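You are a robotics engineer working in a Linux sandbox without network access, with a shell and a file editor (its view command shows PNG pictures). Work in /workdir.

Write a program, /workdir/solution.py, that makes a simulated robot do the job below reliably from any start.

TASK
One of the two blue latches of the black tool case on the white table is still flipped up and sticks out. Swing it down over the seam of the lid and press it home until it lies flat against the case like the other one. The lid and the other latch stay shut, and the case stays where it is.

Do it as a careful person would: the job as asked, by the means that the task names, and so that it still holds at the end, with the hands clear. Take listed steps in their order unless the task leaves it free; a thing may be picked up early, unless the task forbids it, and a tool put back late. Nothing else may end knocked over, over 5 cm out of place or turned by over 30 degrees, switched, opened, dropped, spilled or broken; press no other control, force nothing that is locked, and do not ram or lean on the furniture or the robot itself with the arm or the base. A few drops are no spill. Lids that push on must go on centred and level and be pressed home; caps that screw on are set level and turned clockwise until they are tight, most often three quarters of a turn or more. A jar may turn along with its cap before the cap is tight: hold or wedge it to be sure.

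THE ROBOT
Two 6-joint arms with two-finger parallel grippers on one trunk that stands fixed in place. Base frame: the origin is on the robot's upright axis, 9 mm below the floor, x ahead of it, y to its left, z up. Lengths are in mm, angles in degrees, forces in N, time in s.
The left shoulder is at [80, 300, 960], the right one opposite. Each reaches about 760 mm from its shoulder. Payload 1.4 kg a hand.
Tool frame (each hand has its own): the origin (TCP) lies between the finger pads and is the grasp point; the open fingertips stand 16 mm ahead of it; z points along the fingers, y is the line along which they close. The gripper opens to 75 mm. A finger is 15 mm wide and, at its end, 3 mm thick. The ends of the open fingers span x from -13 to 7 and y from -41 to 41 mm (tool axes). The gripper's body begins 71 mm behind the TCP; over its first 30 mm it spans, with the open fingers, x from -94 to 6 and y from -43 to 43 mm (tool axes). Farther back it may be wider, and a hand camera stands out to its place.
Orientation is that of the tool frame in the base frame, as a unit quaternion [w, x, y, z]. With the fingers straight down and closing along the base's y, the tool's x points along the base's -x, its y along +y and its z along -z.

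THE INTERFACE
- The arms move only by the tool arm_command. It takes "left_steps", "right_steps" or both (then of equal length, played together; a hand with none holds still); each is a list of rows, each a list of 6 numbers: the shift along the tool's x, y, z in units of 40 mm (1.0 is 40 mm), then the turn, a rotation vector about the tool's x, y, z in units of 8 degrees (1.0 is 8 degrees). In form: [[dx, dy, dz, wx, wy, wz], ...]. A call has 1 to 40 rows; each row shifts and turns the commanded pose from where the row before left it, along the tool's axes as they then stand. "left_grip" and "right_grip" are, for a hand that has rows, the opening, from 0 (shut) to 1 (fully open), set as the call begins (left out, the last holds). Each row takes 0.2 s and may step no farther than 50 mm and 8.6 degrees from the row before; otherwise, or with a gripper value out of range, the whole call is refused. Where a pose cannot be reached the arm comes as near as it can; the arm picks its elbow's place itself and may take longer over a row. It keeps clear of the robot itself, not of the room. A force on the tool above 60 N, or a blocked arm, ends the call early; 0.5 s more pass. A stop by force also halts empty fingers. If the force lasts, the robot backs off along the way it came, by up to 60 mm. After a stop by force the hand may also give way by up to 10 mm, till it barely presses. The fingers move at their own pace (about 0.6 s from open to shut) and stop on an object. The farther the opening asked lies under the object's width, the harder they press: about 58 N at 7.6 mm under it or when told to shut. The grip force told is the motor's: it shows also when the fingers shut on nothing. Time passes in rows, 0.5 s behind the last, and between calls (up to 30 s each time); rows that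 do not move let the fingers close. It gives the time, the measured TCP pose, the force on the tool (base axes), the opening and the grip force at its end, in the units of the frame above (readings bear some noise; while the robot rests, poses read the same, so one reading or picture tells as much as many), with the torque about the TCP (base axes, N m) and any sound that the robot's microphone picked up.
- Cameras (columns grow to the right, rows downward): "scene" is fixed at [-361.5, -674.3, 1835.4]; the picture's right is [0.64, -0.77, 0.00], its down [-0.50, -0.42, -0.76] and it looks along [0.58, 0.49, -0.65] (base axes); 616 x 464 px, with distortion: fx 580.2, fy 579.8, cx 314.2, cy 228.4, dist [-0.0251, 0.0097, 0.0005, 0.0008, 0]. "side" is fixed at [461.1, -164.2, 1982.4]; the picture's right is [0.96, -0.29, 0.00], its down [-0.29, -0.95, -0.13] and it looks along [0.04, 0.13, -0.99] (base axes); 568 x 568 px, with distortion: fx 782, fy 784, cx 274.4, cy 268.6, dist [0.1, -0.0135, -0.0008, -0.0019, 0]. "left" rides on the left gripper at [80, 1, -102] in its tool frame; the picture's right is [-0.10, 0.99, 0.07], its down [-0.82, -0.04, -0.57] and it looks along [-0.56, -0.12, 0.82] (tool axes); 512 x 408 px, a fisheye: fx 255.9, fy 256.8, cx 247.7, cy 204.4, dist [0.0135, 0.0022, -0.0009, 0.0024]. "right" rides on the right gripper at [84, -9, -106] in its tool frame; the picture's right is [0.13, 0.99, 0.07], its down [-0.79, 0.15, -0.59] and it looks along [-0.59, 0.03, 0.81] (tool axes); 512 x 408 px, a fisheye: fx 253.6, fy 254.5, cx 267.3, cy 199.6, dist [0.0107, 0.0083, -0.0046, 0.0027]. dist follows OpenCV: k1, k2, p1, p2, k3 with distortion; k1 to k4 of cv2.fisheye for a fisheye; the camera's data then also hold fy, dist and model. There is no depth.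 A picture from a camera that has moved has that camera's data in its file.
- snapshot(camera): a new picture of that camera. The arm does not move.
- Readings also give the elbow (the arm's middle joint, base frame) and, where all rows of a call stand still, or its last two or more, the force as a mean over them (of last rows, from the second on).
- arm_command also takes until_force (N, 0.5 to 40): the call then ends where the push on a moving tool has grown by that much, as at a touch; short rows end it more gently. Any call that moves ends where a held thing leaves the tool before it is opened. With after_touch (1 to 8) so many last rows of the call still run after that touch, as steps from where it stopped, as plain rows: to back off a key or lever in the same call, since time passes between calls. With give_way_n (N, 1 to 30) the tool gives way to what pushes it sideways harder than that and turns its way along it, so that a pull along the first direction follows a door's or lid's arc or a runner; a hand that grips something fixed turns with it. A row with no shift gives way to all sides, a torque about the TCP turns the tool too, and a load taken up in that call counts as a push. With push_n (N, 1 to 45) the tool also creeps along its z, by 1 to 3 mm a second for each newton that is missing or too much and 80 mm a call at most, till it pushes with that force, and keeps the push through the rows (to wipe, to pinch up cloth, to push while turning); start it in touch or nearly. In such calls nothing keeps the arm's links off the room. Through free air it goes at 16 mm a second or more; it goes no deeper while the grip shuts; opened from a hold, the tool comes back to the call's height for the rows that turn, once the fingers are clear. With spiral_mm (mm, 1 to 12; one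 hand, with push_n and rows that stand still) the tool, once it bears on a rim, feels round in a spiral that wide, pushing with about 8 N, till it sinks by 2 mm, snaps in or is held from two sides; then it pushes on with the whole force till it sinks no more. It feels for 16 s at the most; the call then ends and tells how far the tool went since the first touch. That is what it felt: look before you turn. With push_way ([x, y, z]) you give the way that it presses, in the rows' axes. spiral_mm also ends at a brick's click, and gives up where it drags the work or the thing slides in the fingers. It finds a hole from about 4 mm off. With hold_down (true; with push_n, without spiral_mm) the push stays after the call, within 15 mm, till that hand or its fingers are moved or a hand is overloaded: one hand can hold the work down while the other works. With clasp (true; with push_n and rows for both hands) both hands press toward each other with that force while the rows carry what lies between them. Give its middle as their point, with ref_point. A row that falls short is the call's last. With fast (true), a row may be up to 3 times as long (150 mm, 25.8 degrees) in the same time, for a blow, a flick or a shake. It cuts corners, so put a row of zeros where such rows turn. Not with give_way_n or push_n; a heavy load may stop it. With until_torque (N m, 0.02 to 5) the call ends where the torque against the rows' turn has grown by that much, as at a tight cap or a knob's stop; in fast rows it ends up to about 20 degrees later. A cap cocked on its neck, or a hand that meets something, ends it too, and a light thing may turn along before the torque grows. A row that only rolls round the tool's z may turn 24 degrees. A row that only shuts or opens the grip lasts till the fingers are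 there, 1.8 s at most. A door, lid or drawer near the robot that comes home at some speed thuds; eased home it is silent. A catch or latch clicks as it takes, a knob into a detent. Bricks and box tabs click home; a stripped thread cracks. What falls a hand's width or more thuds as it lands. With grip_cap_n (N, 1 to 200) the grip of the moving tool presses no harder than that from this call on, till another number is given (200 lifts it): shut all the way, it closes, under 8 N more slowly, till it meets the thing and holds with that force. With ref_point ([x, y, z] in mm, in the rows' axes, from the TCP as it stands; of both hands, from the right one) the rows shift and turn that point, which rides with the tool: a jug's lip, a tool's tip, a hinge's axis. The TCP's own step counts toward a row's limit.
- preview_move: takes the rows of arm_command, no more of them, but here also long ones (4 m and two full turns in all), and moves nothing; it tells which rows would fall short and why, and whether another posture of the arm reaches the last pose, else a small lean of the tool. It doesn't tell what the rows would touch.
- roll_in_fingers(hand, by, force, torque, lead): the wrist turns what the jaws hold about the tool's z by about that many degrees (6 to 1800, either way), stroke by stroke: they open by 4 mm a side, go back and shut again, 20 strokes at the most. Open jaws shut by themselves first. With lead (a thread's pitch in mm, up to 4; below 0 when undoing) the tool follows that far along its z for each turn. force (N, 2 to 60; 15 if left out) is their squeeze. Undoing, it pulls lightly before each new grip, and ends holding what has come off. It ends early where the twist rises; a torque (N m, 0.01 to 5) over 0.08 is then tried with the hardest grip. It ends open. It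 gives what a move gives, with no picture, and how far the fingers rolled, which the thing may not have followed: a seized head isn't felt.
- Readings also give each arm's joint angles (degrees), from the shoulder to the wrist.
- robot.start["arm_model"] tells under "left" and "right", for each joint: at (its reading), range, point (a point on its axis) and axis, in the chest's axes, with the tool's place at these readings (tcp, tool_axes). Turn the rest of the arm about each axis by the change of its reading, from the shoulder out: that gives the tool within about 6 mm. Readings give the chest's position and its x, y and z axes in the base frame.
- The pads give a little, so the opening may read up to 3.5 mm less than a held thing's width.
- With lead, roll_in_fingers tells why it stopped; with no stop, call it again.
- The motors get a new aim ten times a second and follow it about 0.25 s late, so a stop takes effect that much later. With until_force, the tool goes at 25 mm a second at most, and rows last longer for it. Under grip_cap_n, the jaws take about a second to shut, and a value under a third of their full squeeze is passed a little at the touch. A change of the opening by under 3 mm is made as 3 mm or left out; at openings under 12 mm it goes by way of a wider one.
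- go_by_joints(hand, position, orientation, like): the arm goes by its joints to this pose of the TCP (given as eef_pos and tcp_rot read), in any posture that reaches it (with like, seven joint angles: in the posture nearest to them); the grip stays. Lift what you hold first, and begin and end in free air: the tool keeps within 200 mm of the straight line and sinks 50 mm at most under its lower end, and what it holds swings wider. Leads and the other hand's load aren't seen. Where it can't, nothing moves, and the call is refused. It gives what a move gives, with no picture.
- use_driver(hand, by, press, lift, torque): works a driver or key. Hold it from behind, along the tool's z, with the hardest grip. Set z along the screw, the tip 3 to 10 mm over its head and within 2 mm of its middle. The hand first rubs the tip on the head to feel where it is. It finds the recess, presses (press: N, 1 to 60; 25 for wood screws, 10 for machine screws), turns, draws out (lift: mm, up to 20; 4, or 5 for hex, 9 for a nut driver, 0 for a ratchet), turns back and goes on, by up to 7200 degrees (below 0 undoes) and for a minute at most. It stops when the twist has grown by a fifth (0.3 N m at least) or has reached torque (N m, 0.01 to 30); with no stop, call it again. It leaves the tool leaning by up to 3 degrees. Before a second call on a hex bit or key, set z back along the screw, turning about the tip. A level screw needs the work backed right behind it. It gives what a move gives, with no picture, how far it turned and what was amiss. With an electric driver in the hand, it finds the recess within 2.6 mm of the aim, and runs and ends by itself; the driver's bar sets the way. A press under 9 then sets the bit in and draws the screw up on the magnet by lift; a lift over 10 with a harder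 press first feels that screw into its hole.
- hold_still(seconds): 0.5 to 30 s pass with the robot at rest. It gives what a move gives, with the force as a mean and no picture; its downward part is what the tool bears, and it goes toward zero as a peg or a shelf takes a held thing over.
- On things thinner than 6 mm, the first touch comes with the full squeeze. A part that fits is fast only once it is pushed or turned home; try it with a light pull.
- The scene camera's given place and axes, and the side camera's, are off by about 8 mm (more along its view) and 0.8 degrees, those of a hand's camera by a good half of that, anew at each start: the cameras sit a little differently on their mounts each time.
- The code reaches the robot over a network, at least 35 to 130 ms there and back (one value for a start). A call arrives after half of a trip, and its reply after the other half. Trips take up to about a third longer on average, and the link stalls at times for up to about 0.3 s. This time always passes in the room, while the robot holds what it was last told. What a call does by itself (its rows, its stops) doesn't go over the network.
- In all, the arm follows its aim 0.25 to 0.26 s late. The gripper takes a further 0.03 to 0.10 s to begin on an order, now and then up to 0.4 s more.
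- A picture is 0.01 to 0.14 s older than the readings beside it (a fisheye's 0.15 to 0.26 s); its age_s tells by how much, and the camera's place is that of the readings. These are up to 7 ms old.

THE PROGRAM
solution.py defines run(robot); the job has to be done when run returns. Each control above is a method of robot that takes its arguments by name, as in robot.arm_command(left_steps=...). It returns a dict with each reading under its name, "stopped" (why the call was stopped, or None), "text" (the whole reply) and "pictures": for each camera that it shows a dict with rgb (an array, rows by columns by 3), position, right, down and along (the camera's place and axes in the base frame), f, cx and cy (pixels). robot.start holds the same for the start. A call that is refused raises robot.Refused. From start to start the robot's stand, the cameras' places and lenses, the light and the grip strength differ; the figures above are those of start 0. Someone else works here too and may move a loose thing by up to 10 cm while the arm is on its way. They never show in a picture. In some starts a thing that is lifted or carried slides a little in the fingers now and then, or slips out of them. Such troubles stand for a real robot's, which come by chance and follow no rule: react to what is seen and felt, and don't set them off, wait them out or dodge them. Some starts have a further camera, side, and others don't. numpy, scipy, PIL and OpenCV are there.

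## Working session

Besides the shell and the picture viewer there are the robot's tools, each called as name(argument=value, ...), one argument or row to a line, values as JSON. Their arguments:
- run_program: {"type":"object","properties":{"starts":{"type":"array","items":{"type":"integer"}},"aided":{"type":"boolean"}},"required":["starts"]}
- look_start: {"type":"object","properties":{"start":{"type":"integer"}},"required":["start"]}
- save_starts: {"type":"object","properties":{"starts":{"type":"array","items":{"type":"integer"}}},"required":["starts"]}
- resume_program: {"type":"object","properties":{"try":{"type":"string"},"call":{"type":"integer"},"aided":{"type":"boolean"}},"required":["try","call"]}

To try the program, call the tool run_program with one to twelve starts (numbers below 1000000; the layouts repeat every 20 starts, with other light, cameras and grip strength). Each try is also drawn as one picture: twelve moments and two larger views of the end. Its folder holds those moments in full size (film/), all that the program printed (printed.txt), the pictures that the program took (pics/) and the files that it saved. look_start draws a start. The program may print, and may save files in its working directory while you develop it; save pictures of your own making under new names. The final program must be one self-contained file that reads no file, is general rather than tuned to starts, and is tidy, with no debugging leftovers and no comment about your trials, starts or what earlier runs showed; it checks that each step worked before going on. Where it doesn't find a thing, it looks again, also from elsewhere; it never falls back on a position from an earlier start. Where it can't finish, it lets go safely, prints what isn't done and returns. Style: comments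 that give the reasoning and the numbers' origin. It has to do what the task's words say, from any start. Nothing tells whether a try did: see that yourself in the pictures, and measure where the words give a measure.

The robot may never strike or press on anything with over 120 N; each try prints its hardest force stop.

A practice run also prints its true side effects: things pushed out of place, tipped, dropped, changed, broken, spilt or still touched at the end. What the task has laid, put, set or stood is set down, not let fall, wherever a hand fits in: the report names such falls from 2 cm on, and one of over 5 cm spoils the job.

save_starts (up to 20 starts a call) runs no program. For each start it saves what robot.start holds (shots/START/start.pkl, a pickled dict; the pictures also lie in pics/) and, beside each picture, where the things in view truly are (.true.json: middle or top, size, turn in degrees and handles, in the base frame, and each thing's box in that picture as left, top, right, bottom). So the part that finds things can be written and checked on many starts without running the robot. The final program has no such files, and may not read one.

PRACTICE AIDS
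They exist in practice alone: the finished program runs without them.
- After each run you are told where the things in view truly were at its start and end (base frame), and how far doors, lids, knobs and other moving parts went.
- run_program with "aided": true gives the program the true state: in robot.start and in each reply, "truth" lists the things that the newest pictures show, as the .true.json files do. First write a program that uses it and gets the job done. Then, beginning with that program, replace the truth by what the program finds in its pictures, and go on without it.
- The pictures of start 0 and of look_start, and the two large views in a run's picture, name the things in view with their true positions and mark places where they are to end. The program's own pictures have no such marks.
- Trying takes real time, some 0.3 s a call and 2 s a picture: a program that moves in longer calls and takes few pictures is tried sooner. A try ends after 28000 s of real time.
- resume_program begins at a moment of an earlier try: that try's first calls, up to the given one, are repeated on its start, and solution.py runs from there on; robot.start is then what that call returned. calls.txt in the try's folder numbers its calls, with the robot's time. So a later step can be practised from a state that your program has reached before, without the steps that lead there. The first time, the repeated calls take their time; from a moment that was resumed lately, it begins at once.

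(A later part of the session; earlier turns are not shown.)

run_program(
  starts=[20,21,23,24,25,26,27,28,29,30,31,32],
  aided=true,
)

```text
start 20: the program ran to its end; ended at 70 s after 56 calls; force stops 0; side effects: none; picture: runs/013_start20/film.png
truly, at the start (base frame, mm): tool case left latch middle [608.0, -82.0, 982.0], turned to 80.0 degrees (shut 0.0, open 80.0); tool case right latch middle [604.0, -323.0, 957.0], turned to -0.0 degrees (shut 0.0, open 80.0)
truly, at the end (base frame, mm): tool case left latch middle [632.0, -85.0, 957.0], turned to -0.0 degrees (shut 0.0, open 80.0); tool case right latch middle [604.0, -323.0, 957.0], turned to -0.0 degrees (shut 0.0, open 80.0); tool case lid middle [776.0, -222.0, 991.0], turned to -0.0 degrees (shut 0.0, open 60.0); tool case middle [755.0, -220.0, 934.0], turned -97.0 degrees
truly, parts that move: tool case left latch turns from 0 (shut) to 80 (open) degrees: 80 at the start, -0 to 80 on the way, -0 at the end; tool case right latch turns from 0 (shut) to 80 (open) degrees: -0 at the start, -0 to -0 on the way, -0 at the end; tool case lid turns from 0 (shut) to 60 (open) degrees: -0 at the start, -0 to -0 on the way, -0 at the end
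found left [-9.3 10.1  0.5] yaw -5.0 ang 80.4 tilt [-0.2  0.1] mis 0.39
  swing_latch tip [ -8.3 110.9 -31.7] [-8.2  5.1 -0.3] hold [-25.2  38.7 -41.7] [-2.2  0.1 -0.1] 13.9 [15.3  0.   0.   0. ]  0
ajar 0 [5. 0. 0. 0.] [  2.    4.7   0.  112.3  11.8  73.   98.2] [array([6.7, 0.4]), array([5.4, 0.4])]
ajar 1 [5. 0. 0. 0.] [ 1.4 10.   0.  99.4 25.4 71.3 97.5] [array([5.7, 0.5]), array([5. , 0.4])]
found left [-10.8  10.9   7.1] yaw -4.4 ang 6.1 tilt [-0.9 -0.6] mis 0.42
  swing_latch tip [ -5.6 113.8 -36.8] [0.  0.2 0.5] hold [-24.5  38.3 -40.6] [-0.9  0.1  0.4] 13.6 [5. 0. 0. 0.]  2
  press_home tip [  0.7 125.9 -54.1] [-9.4  1.7 12.1] hold [-28.2  41.  -44.4] [11.   0.1  4.2] 13.6 [0.4 0.  0.  0. ] click 5
shut 0 [-0.  0.  0.  0.] [  2.6   3.3   0.  114.3  10.   74.1  98.5] [array([1.8, 0.4]), array([0.7, 0.4])]
shut 1 [-0.  0.  0.  0.] [  1.7   8.    0.  101.8  23.5  72.2  98. ] [array([0.9, 0.4]), array([0.3, 0.4])]

start 21: the program ran to its end; ended at 69 s after 56 calls; force stops 0; side effects: none; picture: runs/013_start21/film.png
truly, at the start (base frame, mm): tool case left latch middle [607.0, 105.0, 978.0], turned to 80.0 degrees (shut 0.0, open 80.0); tool case right latch middle [649.0, -133.0, 953.0], turned to -0.0 degrees (shut 0.0, open 80.0)
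truly, at the end (base frame, mm): tool case left latch middle [632.0, 106.0, 953.0], turned to -0.0 degrees (shut 0.0, open 80.0); tool case right latch middle [650.0, -133.0, 953.0], turned to -0.0 degrees (shut 0.0, open 80.0); tool case lid middle [799.0, -1.0, 987.0], turned to -0.0 degrees (shut 0.0, open 60.0); tool case middle [778.0, -3.0, 930.0], turned -86.0 degrees
truly, parts that move: tool case left latch turns from 0 (shut) to 80 (open) degrees: 80 at the start, -0 to 80 on the way, -0 at the end; tool case right latch turns from 0 (shut) to 80 (open) degrees: -0 at the start, -0 to -0 on the way, -0 at the end; tool case lid turns from 0 (shut) to 60 (open) degrees: -0 at the start, -0 to -0 on the way, -0 at the end
found left [4.8 2.9 6. ] yaw 5.9 ang 79.4 tilt [0.  0.8] mis 0.46
  swing_latch tip [-11.8 111.3 -35.6] [-5.2  1.4  0.1] hold [-27.4  40.6 -42.3] [-0.7 -1.3 -1.2] 13.7 [4.6 0.  0.  0. ]  0
ajar 0 [4.8 0.  0.  0. ] [ 23.2  18.5   0.   93.7  12.9  80.6 105.2] [array([5. , 0.4]), array([3.9, 0.4])]
ajar 1 [4.8 0.  0.  0. ] [ 22.2  24.    0.   79.1  27.9  78.2 105.2] [array([4.7, 0.4]), array([4.1, 0.4])]
found left [2.9 1.4 9.1] yaw 6.0 ang 2.5 tilt [-0.6  0.6] mis 0.41
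  swing_latch tip [ -9.4 109.1 -39. ] [ 3.2 -0.9  1.7] hold [-26.9  42.2 -42.6] [-4.1 -0.9  0.1] 13.7 [ 4.7  1.  -1.   0.6]  2
  press_home tip [ -5.1 116.8 -45.3] [-10.6  -0.2  10.6] hold [-32.   46.7 -47.6] [ 3.5 -1.7  3.3] 13.7 [-0.   1.  -1.   0.6] click 5
shut 0 [-0.   1.  -1.   0.6] [ 23.8  17.6   0.   94.3  13.5  82.1 106. ] [array([-1.3,  0.4])]
shut 1 [-0.   1.  -1.   0.6] [ 22.6  22.8   0.   80.   28.5  79.  106.1] [array([-0.2,  0.4])]

start 23: the program ran to its end; ended at 75 s after 58 calls; force stops 0; side effects: none; picture: runs/013_start23/film.png
truly, at the start (base frame, mm): tool case left latch middle [567.0, -86.0, 965.0], turned to 80.0 degrees (shut 0.0, open 80.0); tool case right latch middle [563.0, -327.0, 940.0], turned to -0.0 degrees (shut 0.0, open 80.0)
truly, at the end (base frame, mm): tool case left latch middle [591.0, -89.0, 940.0], turned to -0.0 degrees (shut 0.0, open 80.0); tool case right latch middle [563.0, -327.0, 940.0], turned to -0.0 degrees (shut 0.0, open 80.0); tool case lid middle [735.0, -226.0, 974.0], turned to -0.0 degrees (shut 0.0, open 60.0); tool case middle [714.0, -224.0, 916.0], turned -97.0 degrees
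truly, parts that move: tool case left latch turns from 0 (shut) to 80 (open) degrees: 80 at the start, -0 to 80 on the way, -0 at the end; tool case right latch turns from 0 (shut) to 80 (open) degrees: -0 at the start, -0 to -0 on the way, -0 at the end; tool case lid turns from 0 (shut) to 60 (open) degrees: -0 at the start, -0 to -0 on the way, -0 at the end
found left [ 6.6  1.2 19. ] yaw -8.1 ang 76.9 tilt [-1.9  1.3] mis 0.44
  swing_latch tip [ -9.  113.  -33.5] [-2.7  2.6  0.9] hold [-29.3  39.  -47.1] [-1.  -0.7 -0.1] 13.9 [5. 0. 0. 0.]  0
ajar 0 [5. 0. 0. 0.] [  2.9  -6.7   0.  121.4  12.9  74.5  97.9] [array([3.5, 0.4]), array([2.5, 0.4])]
ajar 1 [5. 0. 0. 0.] [  2.1  -1.4   0.  109.5  25.4  72.7  97.8] [array([4. , 0.4]), array([3.3, 0.4])]
found left [ 5.5  2.2 17.1] yaw -8.3 ang 6.6 tilt [-1.5  2. ] mis 0.33
  swing_latch tip [ -9.7 111.4 -41.1] [ 5.9 -3.9  0.5] hold [-28.9  39.7 -46.6] [-1.4  0.5  0.7] 13.6 [5. 1. 0. 0.]  2
  press_home tip [ -7.9 117.1 -55.2] [-14.4   2.8  16.7] hold [-36.2  44.7 -54.7] [15.5  0.7  4.7] 13.6 [-0.  0.  0.  0.] click 7
shut 0 [-0.  0.  0.  0.] [  4.3  -8.4   0.  123.9   9.8  77.2  98.6] [array([-3. ,  0.4])]
shut 1 [-0.  0.  0.  0.] [  3.2  -3.3   0.  112.2  22.8  74.9  98.5] [array([-1.5,  0.4]), array([-2.1,  0.4])]

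start 24: the program ran to its end; ended at 77 s after 60 calls; force stops 0; side effects: none; picture: runs/013_start24/film.png
truly, at the start (base frame, mm): tool case left latch middle [596.0, 19.0, 966.0], turned to 80.0 degrees (shut 0.0, open 80.0)
truly, at the end (base frame, mm): tool case left latch middle [616.0, 14.0, 941.0], turned to 0.0 degrees (shut 0.0, open 80.0); tool case right latch middle [590.0, -224.0, 941.0], turned to -0.0 degrees (shut 0.0, open 80.0); tool case lid middle [761.0, -122.0, 976.0], turned to 0.0 degrees (shut 0.0, open 60.0); tool case middle [740.0, -120.0, 918.0], turned -96.0 degrees
truly, parts that move: tool case left latch turns from 0 (shut) to 80 (open) degrees: 80 at the start, -0 to 80 on the way, 0 at the end; tool case right latch turns from 0 (shut) to 80 (open) degrees: -0 at the start, -0 to -0 on the way, -0 at the end; tool case lid turns from 0 (shut) to 60 (open) degrees: -0 at the start, -0 to -0 on the way, 0 at the end
found left [ -8.4   3.1 -18. ] yaw -3.9 ang 81.0 tilt [-0.7 -1.9] mis 0.44
  swing_latch tip [ -9.7 110.9 -34.3] [-4.2  2.2 -0.7] hold [-26.8  42.2 -38.3] [1.8 0.4 0.3] 12.9 [19.3  0.   0.   0. ]  0
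ajar 0 [17.8  0.   0.   0. ] [ 16.2   9.6   0.  111.1   6.   81.3 100.6] [array([20.8,  0.5]), array([19. ,  0.4]), array([17.2,  0.4])]
ajar 1 [17.8  0.   0.   0. ] [ 15.3  14.    0.   98.3  20.3  79.  100.4] [array([16.8,  0.5]), array([15.1,  0.6])]
found left [-13.6   3.7 -12.5] yaw -3.0 ang 16.7 tilt [-1.3 -1.9] mis 0.49
  swing_latch tip [ -7.3 111.8 -30.1] [-1.9  1.4  1.5] hold [-25.8  42.5 -39.4] [2.3 1.3 0.2] 13.9 [17.8  0.   0.   0. ]  2
  press_home tip [ 11.8 142.4 -81.8] [-28.7   8.3  22.8] hold [-48.   45.7 -48.9] [14.7 -0.9  9.7] 13.9 [ -0.  -11.    0.   -2.3] click 9
shut 0 [ 0.  -5.  -3.  -2.9] [ 17.2   7.8   0.  111.7   8.1  83.1 101.9] [array([0.1, 0.5]), array([-1.1,  0.5])]
shut 1 [ 0.  -5.  -3.  -2.9] [ 16.1  12.3   0.   99.1  21.6  80.8 101.9] [array([0.1, 0.7]), array([-0.4,  0.7])]

start 25: the program ran to its end; ended at 72 s after 58 calls; force stops 0; side effects: none; picture: runs/013_start25/film.png
truly, at the start (base frame, mm): tool case left latch middle [596.0, 55.0, 966.0], turned to 80.0 degrees (shut 0.0, open 80.0); tool case right latch middle [642.0, -182.0, 941.0], turned to -0.0 degrees (shut 0.0, open 80.0)
truly, at the end (base frame, mm): tool case left latch middle [619.0, 56.0, 941.0], turned to -0.0 degrees (shut 0.0, open 80.0); tool case right latch middle [641.0, -183.0, 941.0], turned to -0.0 degrees (shut 0.0, open 80.0); tool case lid middle [788.0, -49.0, 976.0], turned to -0.0 degrees (shut 0.0, open 60.0); tool case middle [767.0, -51.0, 918.0], turned -85.0 degrees
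truly, parts that move: tool case left latch turns from 0 (shut) to 80 (open) degrees: 80 at the start, -0 to 80 on the way, -0 at the end; tool case right latch turns from 0 (shut) to 80 (open) degrees: -0 at the start, -0 to -0 on the way, -0 at the end; tool case lid turns from 0 (shut) to 60 (open) degrees: -0 at the start, -0 to -0 on the way, -0 at the end
found left [-10.9   3.4  -5.1] yaw 6.6 ang 80.1 tilt [1.4 0.7] mis 0.47
  swing_latch tip [-10.6 110.3 -32.3] [-4.2  1.9  1.6] hold [-23.4  42.7 -36.6] [ 0.4  1.5 -0.1] 17.7 [4.9 0.  0.  0. ]  0
ajar 0 [ 5. -1.  0.  0.] [ 17.3  13.6   0.  103.4  10.3  74.9  95.8] [array([4.3, 0.4]), array([3.3, 0.3])]
ajar 1 [ 5. -1.  0.  0.] [16.8 18.5  0.  89.9 25.  73.7 95.7] [array([4.6, 0.5]), array([3.8, 0.4])]
found left [-14.1   3.1  -8.5] yaw 6.3 ang 7.2 tilt [1.4 1.9] mis 0.39
  swing_latch tip [ -9.5 110.1 -32.5] [0.3 0.7 0.8] hold [-23.   40.2 -36.9] [-0.3 -0.4 -0.4] 16.8 [ 4.9 -1.   0.   0. ]  2
  press_home tip [ -3.1 120.  -43.6] [-15.9  -1.4  17. ] hold [-27.9  45.3 -43.5] [12.8  2.9  6.7] 16.6 [-0.  0.  0.  0.] click 7
shut 0 [-0. -1. -1.  0.] [ 17.8  13.8   0.  103.8   8.2  76.   95.6] [array([-0.2,  0.4]), array([-1. ,  0.4])]
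shut 1 [-0. -1. -1.  0.] [17.2 18.6  0.  90.2 23.7 74.5 95.6] [array([0.2, 0.4]), array([-0.3,  0.4])]

start 26: the program ran to its end; ended at 84 s after 63 calls; force stops 0; side effects: none; picture: runs/013_start26/film.png
truly, at the start (base frame, mm): tool case left latch middle [598.0, 27.0, 972.0], turned to 80.0 degrees (shut 0.0, open 80.0)
truly, at the end (base frame, mm): tool case left latch middle [622.0, 30.0, 948.0], turned to -0.0 degrees (shut 0.0, open 80.0); tool case right latch middle [582.0, -206.0, 948.0], turned to -0.0 degrees (shut 0.0, open 80.0); tool case lid middle [759.0, -114.0, 982.0], turned to 0.0 degrees (shut 0.0, open 60.0); tool case middle [738.0, -111.0, 924.0], turned -100.0 degrees
truly, parts that move: tool case left latch turns from 0 (shut) to 80 (open) degrees: 80 at the start, -0 to 80 on the way, -0 at the end; tool case right latch turns from 0 (shut) to 80 (open) degrees: -0 at the start, -0 to -0 on the way, -0 at the end; tool case lid turns from 0 (shut) to 60 (open) degrees: -0 at the start, -0 to -0 on the way, 0 at the end
found left [ 15.7 -13.8  -4.6] yaw -8.0 ang 79.9 tilt [ 1.1 -0.4] mis 0.50
  swing_latch tip [ -9.9 110.8 -33.2] [-5.5  2.6 -0.2] hold [-25.9  41.9 -39.7] [-0.5  1.  -0.1] 13.8 [21.  0.  0.  0.]  0
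ajar 0 [15.6  0.   0.   0. ] [ 19.1   8.2   0.  110.1   9.2  86.3 106.7] [array([20.5,  0.6]), array([16.9,  0.6]), array([14.6,  0.5])]
ajar 1 [15.6  0.   0.   0. ] [ 17.6  12.9   0.   97.6  22.4  83.3 106.7] [array([16.7,  0.5]), array([15.8,  0.5]), array([14.8,  0.5])]
found left [-24.8  -6.6  20.7] yaw -2.6 ang 19.4 tilt [1.5 1.4] mis 0.55
  swing_latch tip [ -8.9 111.3 -28.6] [-0.3  0.4  1.4] hold [-24.3  42.2 -39.9] [1.3 0.4 0.4] 13.8 [15.6  0.   0.   0. ]  2
  press_home tip [ -7.8 142.5 -96.4] [-36.5   7.8  28.7] hold [-58.4  49.7 -45.9] [21.7  1.3  2.1] 14.0 [ -0. -15.   1.  -7.] click 12
shut 0 [-0.   1.   4.  -6.3] [ 19.    7.6   0.  111.8   6.3  86.5 106.2] [array([1.9, 0.5]), array([1.1, 0.4])]
shut 1 [-0.   1.   4.  -6.3] [ 17.5  11.4   0.   99.9  19.9  83.5 106.1] [array([0.3, 0.4])]

start 27: the program ran to its end; ended at 72 s after 58 calls; force stops 0; side effects: none; picture: runs/013_start27/film.png
truly, at the start (base frame, mm): tool case left latch middle [572.0, 37.0, 974.0], turned to 80.0 degrees (shut 0.0, open 80.0); tool case right latch middle [602.0, -202.0, 950.0], turned to -0.0 degrees (shut 0.0, open 80.0)
truly, at the end (base frame, mm): tool case left latch middle [590.0, 39.0, 950.0], turned to -0.0 degrees (shut 0.0, open 80.0); tool case right latch middle [596.0, -201.0, 950.0], turned to -0.0 degrees (shut 0.0, open 80.0); tool case lid middle [752.0, -77.0, 984.0], turned to 0.0 degrees (shut 0.0, open 60.0); tool case middle [731.0, -77.0, 926.0], turned -89.0 degrees
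truly, parts that move: tool case left latch turns from 0 (shut) to 80 (open) degrees: 80 at the start, -0 to 80 on the way, -0 at the end; tool case right latch turns from 0 (shut) to 80 (open) degrees: -0 at the start, -0 to -0 on the way, -0 at the end; tool case lid turns from 0 (shut) to 60 (open) degrees: -0 at the start, -0 to -0 on the way, 0 at the end
found left [-16.1  -9.7  -2.9] yaw -1.4 ang 80.1 tilt [-1.  -0.1] mis 0.39
  swing_latch tip [ -9.8 113.3 -35.8] [-1.9  0.5 -0.9] hold [-24.1  41.4 -40. ] [0.  0.8 0.3] 13.6 [19.1  0.   0.   0. ]  0
ajar 0 [17.9  0.   0.   0. ] [ 19.3   4.5   0.  113.    9.3  81.7 103.3] [array([23.8,  0.5]), array([20.5,  0.4]), array([16.6,  0.4])]
ajar 1 [17.9  0.   0.   0. ] [ 17.9   9.    0.  100.6  22.7  79.  103.1] [array([18.2,  0.5]), array([16.8,  0.4])]
found left [-22.2  -8.5   1.7] yaw -0.6 ang 19.2 tilt [-1.9  0.2] mis 0.38
  swing_latch tip [ -5.9 111.3 -33.1] [-4.9  3.5  0.9] hold [-25.5  41.7 -38.9] [ 0.5  0.  -0.4] 13.6 [17.9 -1.   0.   0. ]  2
  press_home tip [ -1.5 138.4 -83.9] [-21.8   7.5  21.1] hold [-37.9  46.9 -45.2] [10.3 -0.8  7.8] 13.6 [-0. -9.  2.  0.] click 7
shut 0 [-0. -7.  1.  0.] [ 19.9   3.2   0.  113.3   9.8  83.5 103.7] [array([-0.5,  0.4])]
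shut 1 [-0. -7.  1.  0.] [ 18.6   7.6   0.  101.7  22.4  80.7 103.9] [array([-0.2,  0.4]), array([-0.7,  0.4])]

start 28: the program ran to its end; ended at 71 s after 57 calls; force stops 0; side effects: none; picture: runs/013_start28/film.png
truly, at the start (base frame, mm): tool case left latch middle [587.0, 123.0, 968.0], turned to 80.0 degrees (shut 0.0, open 80.0); tool case right latch middle [636.0, -113.0, 943.0], turned to -0.0 degrees (shut 0.0, open 80.0)
truly, at the end (base frame, mm): tool case left latch middle [613.0, 125.0, 943.0], turned to -0.0 degrees (shut 0.0, open 80.0); tool case right latch middle [636.0, -114.0, 943.0], turned to -0.0 degrees (shut 0.0, open 80.0); tool case lid middle [782.0, 21.0, 977.0], turned to -0.0 degrees (shut 0.0, open 60.0); tool case middle [762.0, 19.0, 920.0], turned -84.0 degrees
truly, parts that move: tool case left latch turns from 0 (shut) to 80 (open) degrees: 80 at the start, -0 to 80 on the way, -0 at the end; tool case right latch turns from 0 (shut) to 80 (open) degrees: -0 at the start, -0 to -0 on the way, -0 at the end; tool case lid turns from 0 (shut) to 60 (open) degrees: -0 at the start, -0 to -0 on the way, -0 at the end
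found left [  6.6 -12.3  17.3] yaw 4.8 ang 78.0 tilt [-0.1  1.6] mis 0.47
  swing_latch tip [-12.8 111.1 -39.1] [-4.9  1.1  1.2] hold [-28.7  42.4 -42.9] [-1.3 -0.3  0. ] 13.5 [4.9 1.  0.  0. ]  0
ajar 0 [4.9 1.  0.  0. ] [ 26.2  21.    0.   93.2  13.8  83.9 104.4] [array([5.9, 0.4]), array([4.8, 0.4])]
ajar 1 [4.9 1.  0.  0. ] [ 25.3  26.6   0.   78.6  28.2  81.3 104.6] [array([3.1, 0.4])]
found left [ 12.6  -3.5 -10.8] yaw 3.0 ang 10.8 tilt [1. 2.] mis 0.39
  swing_latch tip [-12.8 108.2 -37. ] [ 0.2 -0.1  2.7] hold [-27.2  42.1 -42. ] [ 0.2 -0.3 -0.3] 13.5 [4.9 2.  0.  0. ]  2
  press_home tip [-10.2 117.7 -51.5] [-12.4   0.   11.9] hold [-33.6  46.7 -47.2] [13.4  3.4  5.8] 13.2 [ 0.3  1.  -1.   0. ] click 6
shut 0 [-0.   1.  -1.  -0.1] [ 27.2  19.7   0.   98.    6.3  86.3 103.7] [array([-0.7,  0.4])]
shut 1 [-0.   1.  -1.  -0.1] [ 26.   23.7   0.   84.8  21.   83.7 104. ] [array([-0.1,  0.4]), array([-0.9,  0.4])]

start 29: the program crashed; ended at 50 s after 41 calls; force stops 0; side effects: none; picture: runs/013_start29/film.png
truly, at the start (base frame, mm): tool case left latch middle [619.0, 5.0, 964.0], turned to 80.0 degrees (shut 0.0, open 80.0); tool case right latch middle [618.0, -236.0, 939.0], turned to -0.0 degrees (shut 0.0, open 80.0)
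truly, at the end (base frame, mm): tool case left latch middle [644.0, 6.0, 942.0], turned to 19.5 degrees (shut 0.0, open 80.0); tool case right latch middle [624.0, -233.0, 939.0], turned to -0.0 degrees (shut 0.0, open 80.0); tool case lid middle [796.0, -133.0, 974.0], turned to -0.0 degrees (shut 0.0, open 60.0); tool case middle [775.0, -131.0, 916.0], turned -97.0 degrees
truly, parts that move: tool case left latch turns from 0 (shut) to 80 (open) degrees: 80 at the start, 19.5 to 80 on the way, 19.5 at the end; tool case right latch turns from 0 (shut) to 80 (open) degrees: -0 at the start, -0 to -0 on the way, -0 at the end; tool case lid turns from 0 (shut) to 60 (open) degrees: -0 at the start, -0 to -0 on the way, -0 at the end
found left [-14.8 -10.8   8.9] yaw -9.8 ang 78.6 tilt [-3.7 -0.2] mis 0.49
  swing_latch tip [ -8.6 113.7 -34.5] [-7.3  4.2 -0.3] hold [-25.   40.2 -41.4] [-1.8  0.2  0.5] 13.8 [24.4  0.   0.   0. ]  0
ajar 0 [19.5  0.   0.   0. ] [ 15.8   6.6   0.  110.4   7.   81.7 105.9] [array([22.2,  0.5]), array([20.4,  0.5]), array([18.7,  0.5])]
ajar 1 [19.5  0.   0.   0. ] [ 14.7  11.    0.   98.4  20.2  79.4 106.1] [array([20.9,  0.4]), array([19.6,  0.4]), array([18.2,  0.4])]
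found left [-22.7  -8.5  14.9] yaw -8.6 ang 14.9 tilt [-4.4 -0.1] mis 0.48
Traceback (most recent call last):
  File "solution.py", line 552, in run
    try: _run(spy)
         ~~~~^^^^^
  File "solution.py", line 496, in run
    A=Attempt(hands,find_case(hands,['left']));A.carry_out();inspect(A,'shut')
                                               ~~~~~~~~~~~^^
  File "solution.py", line 460, in carry_out
    self.grip_handle()
    ~~~~~~~~~~~~~~~~^^
  File "solution.py", line 407, in grip_handle
    raise Setback("the fingers missed the handle")
<run_path>.Setback: the fingers missed the handle

start 30: the program ran to its end; ended at 73 s after 58 calls; force stops 0; side effects: none; picture: runs/013_start30/film.png
truly, at the start (base frame, mm): tool case left latch middle [585.0, -4.0, 969.0], turned to 80.0 degrees (shut 0.0, open 80.0); tool case right latch middle [593.0, -245.0, 945.0], turned to -0.0 degrees (shut 0.0, open 80.0)
truly, at the end (base frame, mm): tool case left latch middle [608.0, -8.0, 945.0], turned to -0.0 degrees (shut 0.0, open 80.0); tool case right latch middle [590.0, -247.0, 945.0], turned to -0.0 degrees (shut 0.0, open 80.0); tool case lid middle [757.0, -140.0, 979.0], turned to -0.0 degrees (shut 0.0, open 60.0); tool case middle [736.0, -138.0, 921.0], turned -94.0 degrees
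truly, parts that move: tool case left latch turns from 0 (shut) to 80 (open) degrees: 80 at the start, -0 to 80 on the way, -0 at the end; tool case right latch turns from 0 (shut) to 80 (open) degrees: -0 at the start, -0 to -0 on the way, -0 at the end; tool case lid turns from 0 (shut) to 60 (open) degrees: -0 at the start, -0 to -0 on the way, -0 at the end
found left [-4.2  0.2  7.2] yaw -4.4 ang 80.2 tilt [0.9 0.1] mis 0.36
  swing_latch tip [ -9.3 110.9 -33.5] [-6.4  4.7  0.1] hold [-28.7  42.  -43.6] [-1.  -0.2 -0.4] 13.2 [14.2  1.   0.   0. ]  0
ajar 0 [5. 1. 0. 0.] [ 13.6   5.5   0.  113.1   8.4  79.9  99.2] [array([4.7, 0.4]), array([3.6, 0.4])]
ajar 1 [5. 1. 0. 0.] [ 12.8  10.5   0.  100.   23.   78.   99.1] [array([4.6, 0.4]), array([3.7, 0.4])]
found left [ 2.3 13.6 -7. ] yaw -2.5 ang 8.7 tilt [1.8 1.4] mis 0.38
  swing_latch tip [ -6.8 112.2 -30.8] [0.  0.8 1.1] hold [-28.7  42.8 -43.8] [-0.6 -0.2  0.1] 13.2 [5. 1. 0. 0.]  2
  press_home tip [  0.3 127.  -53.4] [-18.2   3.9  16.9] hold [-35.5  45.8 -52.4] [16.8  1.6  5. ] 13.2 [-0.  1.  0.  0.] click 7
shut 0 [-0.  -1.  -2.  -0.6] [ 13.4   5.3   0.  114.3   6.3  79.7  98. ] [array([-0.9,  0.5]), array([-2. ,  0.4])]
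shut 1 [-0.  -1.  -2.  -0.6] [ 12.6   9.7   0.  102.   20.1  78.   98.2] [array([-1.3,  0.5])]

start 31: the program ran to its end; ended at 73 s after 58 calls; force stops 0; side effects: none; picture: runs/013_start31/film.png
truly, at the start (base frame, mm): tool case left latch middle [616.0, 62.0, 977.0], turned to 80.0 degrees (shut 0.0, open 80.0); tool case right latch middle [641.0, -178.0, 953.0], turned to -0.0 degrees (shut 0.0, open 80.0)
truly, at the end (base frame, mm): tool case left latch middle [639.0, 60.0, 953.0], turned to -0.0 degrees (shut 0.0, open 80.0); tool case right latch middle [639.0, -180.0, 953.0], turned to -0.0 degrees (shut 0.0, open 80.0); tool case lid middle [798.0, -60.0, 987.0], turned to -0.0 degrees (shut 0.0, open 60.0); tool case middle [777.0, -60.0, 929.0], turned -90.0 degrees
truly, parts that move: tool case left latch turns from 0 (shut) to 80 (open) degrees: 80 at the start, -0 to 80 on the way, -0 at the end; tool case right latch turns from 0 (shut) to 80 (open) degrees: -0 at the start, -0 to -0 on the way, -0 at the end; tool case lid turns from 0 (shut) to 60 (open) degrees: -0 at the start, -0 to -0 on the way, -0 at the end
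found left [  4.7  -1.7 -23.8] yaw -0.4 ang 83.2 tilt [ 0.3 -0.3] mis 0.45
  swing_latch tip [-11.  111.  -30.6] [-9.8  2.6 -0.4] hold [-28.2  41.7 -43.1] [-1.5  0.1  0.2] 13.7 [4.8 1.  0.  0. ]  0
ajar 0 [5. 1. 0. 0.] [ 18.3  14.3   0.  101.4   6.7  79.1 103.3] [array([5.1, 0.4]), array([4.1, 0.4])]
ajar 1 [5. 1. 0. 0.] [ 17.3  19.2   0.   87.4  22.3  76.7 103. ] [array([5.9, 0.4]), array([5.1, 0.4])]
found left [-0.6 10.6  1.2] yaw -0.6 ang 9.0 tilt [-3.   1.7] mis 0.40
  swing_latch tip [ -7.8 108.6 -32.5] [ 2.6 -0.4  1.8] hold [-26.9  40.7 -44.5] [1.3 0.8 0. ] 13.8 [ 4.9  1.  -1.   0. ]  2
  press_home tip [ -2.  114.3 -39.4] [-14.9  -0.4  15.7] hold [-33.2  45.5 -51.7] [17.2  3.7  5.1] 13.8 [-0.  1. -1.  0.] click 7
shut 0 [-0.   0.  -2.  -0.6] [ 19.7  13.1   0.  101.7   8.2  82.3 104.3] [array([-0.1,  0.4])]
shut 1 [-0.   0.  -2.  -0.6] [ 18.7  17.8   0.   88.4  22.8  79.7 104.3] [array([0.3, 0.4]), array([-0.4,  0.4])]

start 32: the program ran to its end; ended at 74 s after 59 calls; force stops 0; side effects: none; picture: runs/013_start32/film.png
truly, at the start (base frame, mm): tool case left latch middle [623.0, 8.0, 970.0], turned to 80.0 degrees (shut 0.0, open 80.0); tool case right latch middle [630.0, -233.0, 945.0], turned to -0.0 degrees (shut 0.0, open 80.0)
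truly, at the end (base frame, mm): tool case left latch middle [662.0, 10.0, 945.0], turned to -0.0 degrees (shut 0.0, open 80.0); tool case right latch middle [633.0, -228.0, 945.0], turned to -0.0 degrees (shut 0.0, open 80.0); tool case lid middle [805.0, -128.0, 979.0], turned to -0.0 degrees (shut 0.0, open 60.0); tool case middle [784.0, -126.0, 921.0], turned -97.0 degrees
truly, parts that move: tool case left latch turns from 0 (shut) to 80 (open) degrees: 80 at the start, -0 to 80 on the way, -0 at the end; tool case right latch turns from 0 (shut) to 80 (open) degrees: -0 at the start, -0 to -0 on the way, -0 at the end; tool case lid turns from 0 (shut) to 60 (open) degrees: -0 at the start, -0 to -0 on the way, -0 at the end
found left [15.2 14.6 19.6] yaw 0.7 ang 76.0 tilt [ 3.  -0.7] mis 0.49
  swing_latch tip [-15.  108.8 -35.5] [0.2 1.  0.4] hold [-28.1  43.1 -39. ] [ 0.6 -0.1  0.4] 13.8 [ 4.9  8.   4.  -1.1]  0
ajar 0 [ 5.   8.   4.  -1.1] [ 16.   11.9   0.  102.3  11.1  82.3 100.9] [array([3. , 0.5]), array([2.2, 0.5])]
ajar 1 [ 5.   8.   4.  -1.1] [ 15.1  17.    0.   88.7  25.9  80.4 101.1] [array([3.5, 0.4]), array([2.9, 0.4])]
found left [ 5.8 14.4 13.6] yaw 0.1 ang 12.0 tilt [2.5 1.5] mis 0.44
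  swing_latch tip [-10.2 110.9 -33.3] [ 2.1 -2.   1.5] hold [-30.   43.  -42.1] [-0.9  1.   0.2] 13.0 [ 4.9 14.   6.  -1.8]  2
  press_home tip [ -3.8 124.1 -45. ] [-15.5   0.3  21.1] hold [-38.6  52.4 -51.7] [19.6  2.3  6. ] 13.0 [-0.  14.   6.  -1.8] click 8
shut 0 [-0.  14.   4.  -2.9] [ 15.2  14.5   0.  100.7   8.4  81.2  99.1] []
shut 1 [-0.  14.   4.  -2.9] [14.3 19.8  0.  86.6 24.1 79.4 99.3] []
```

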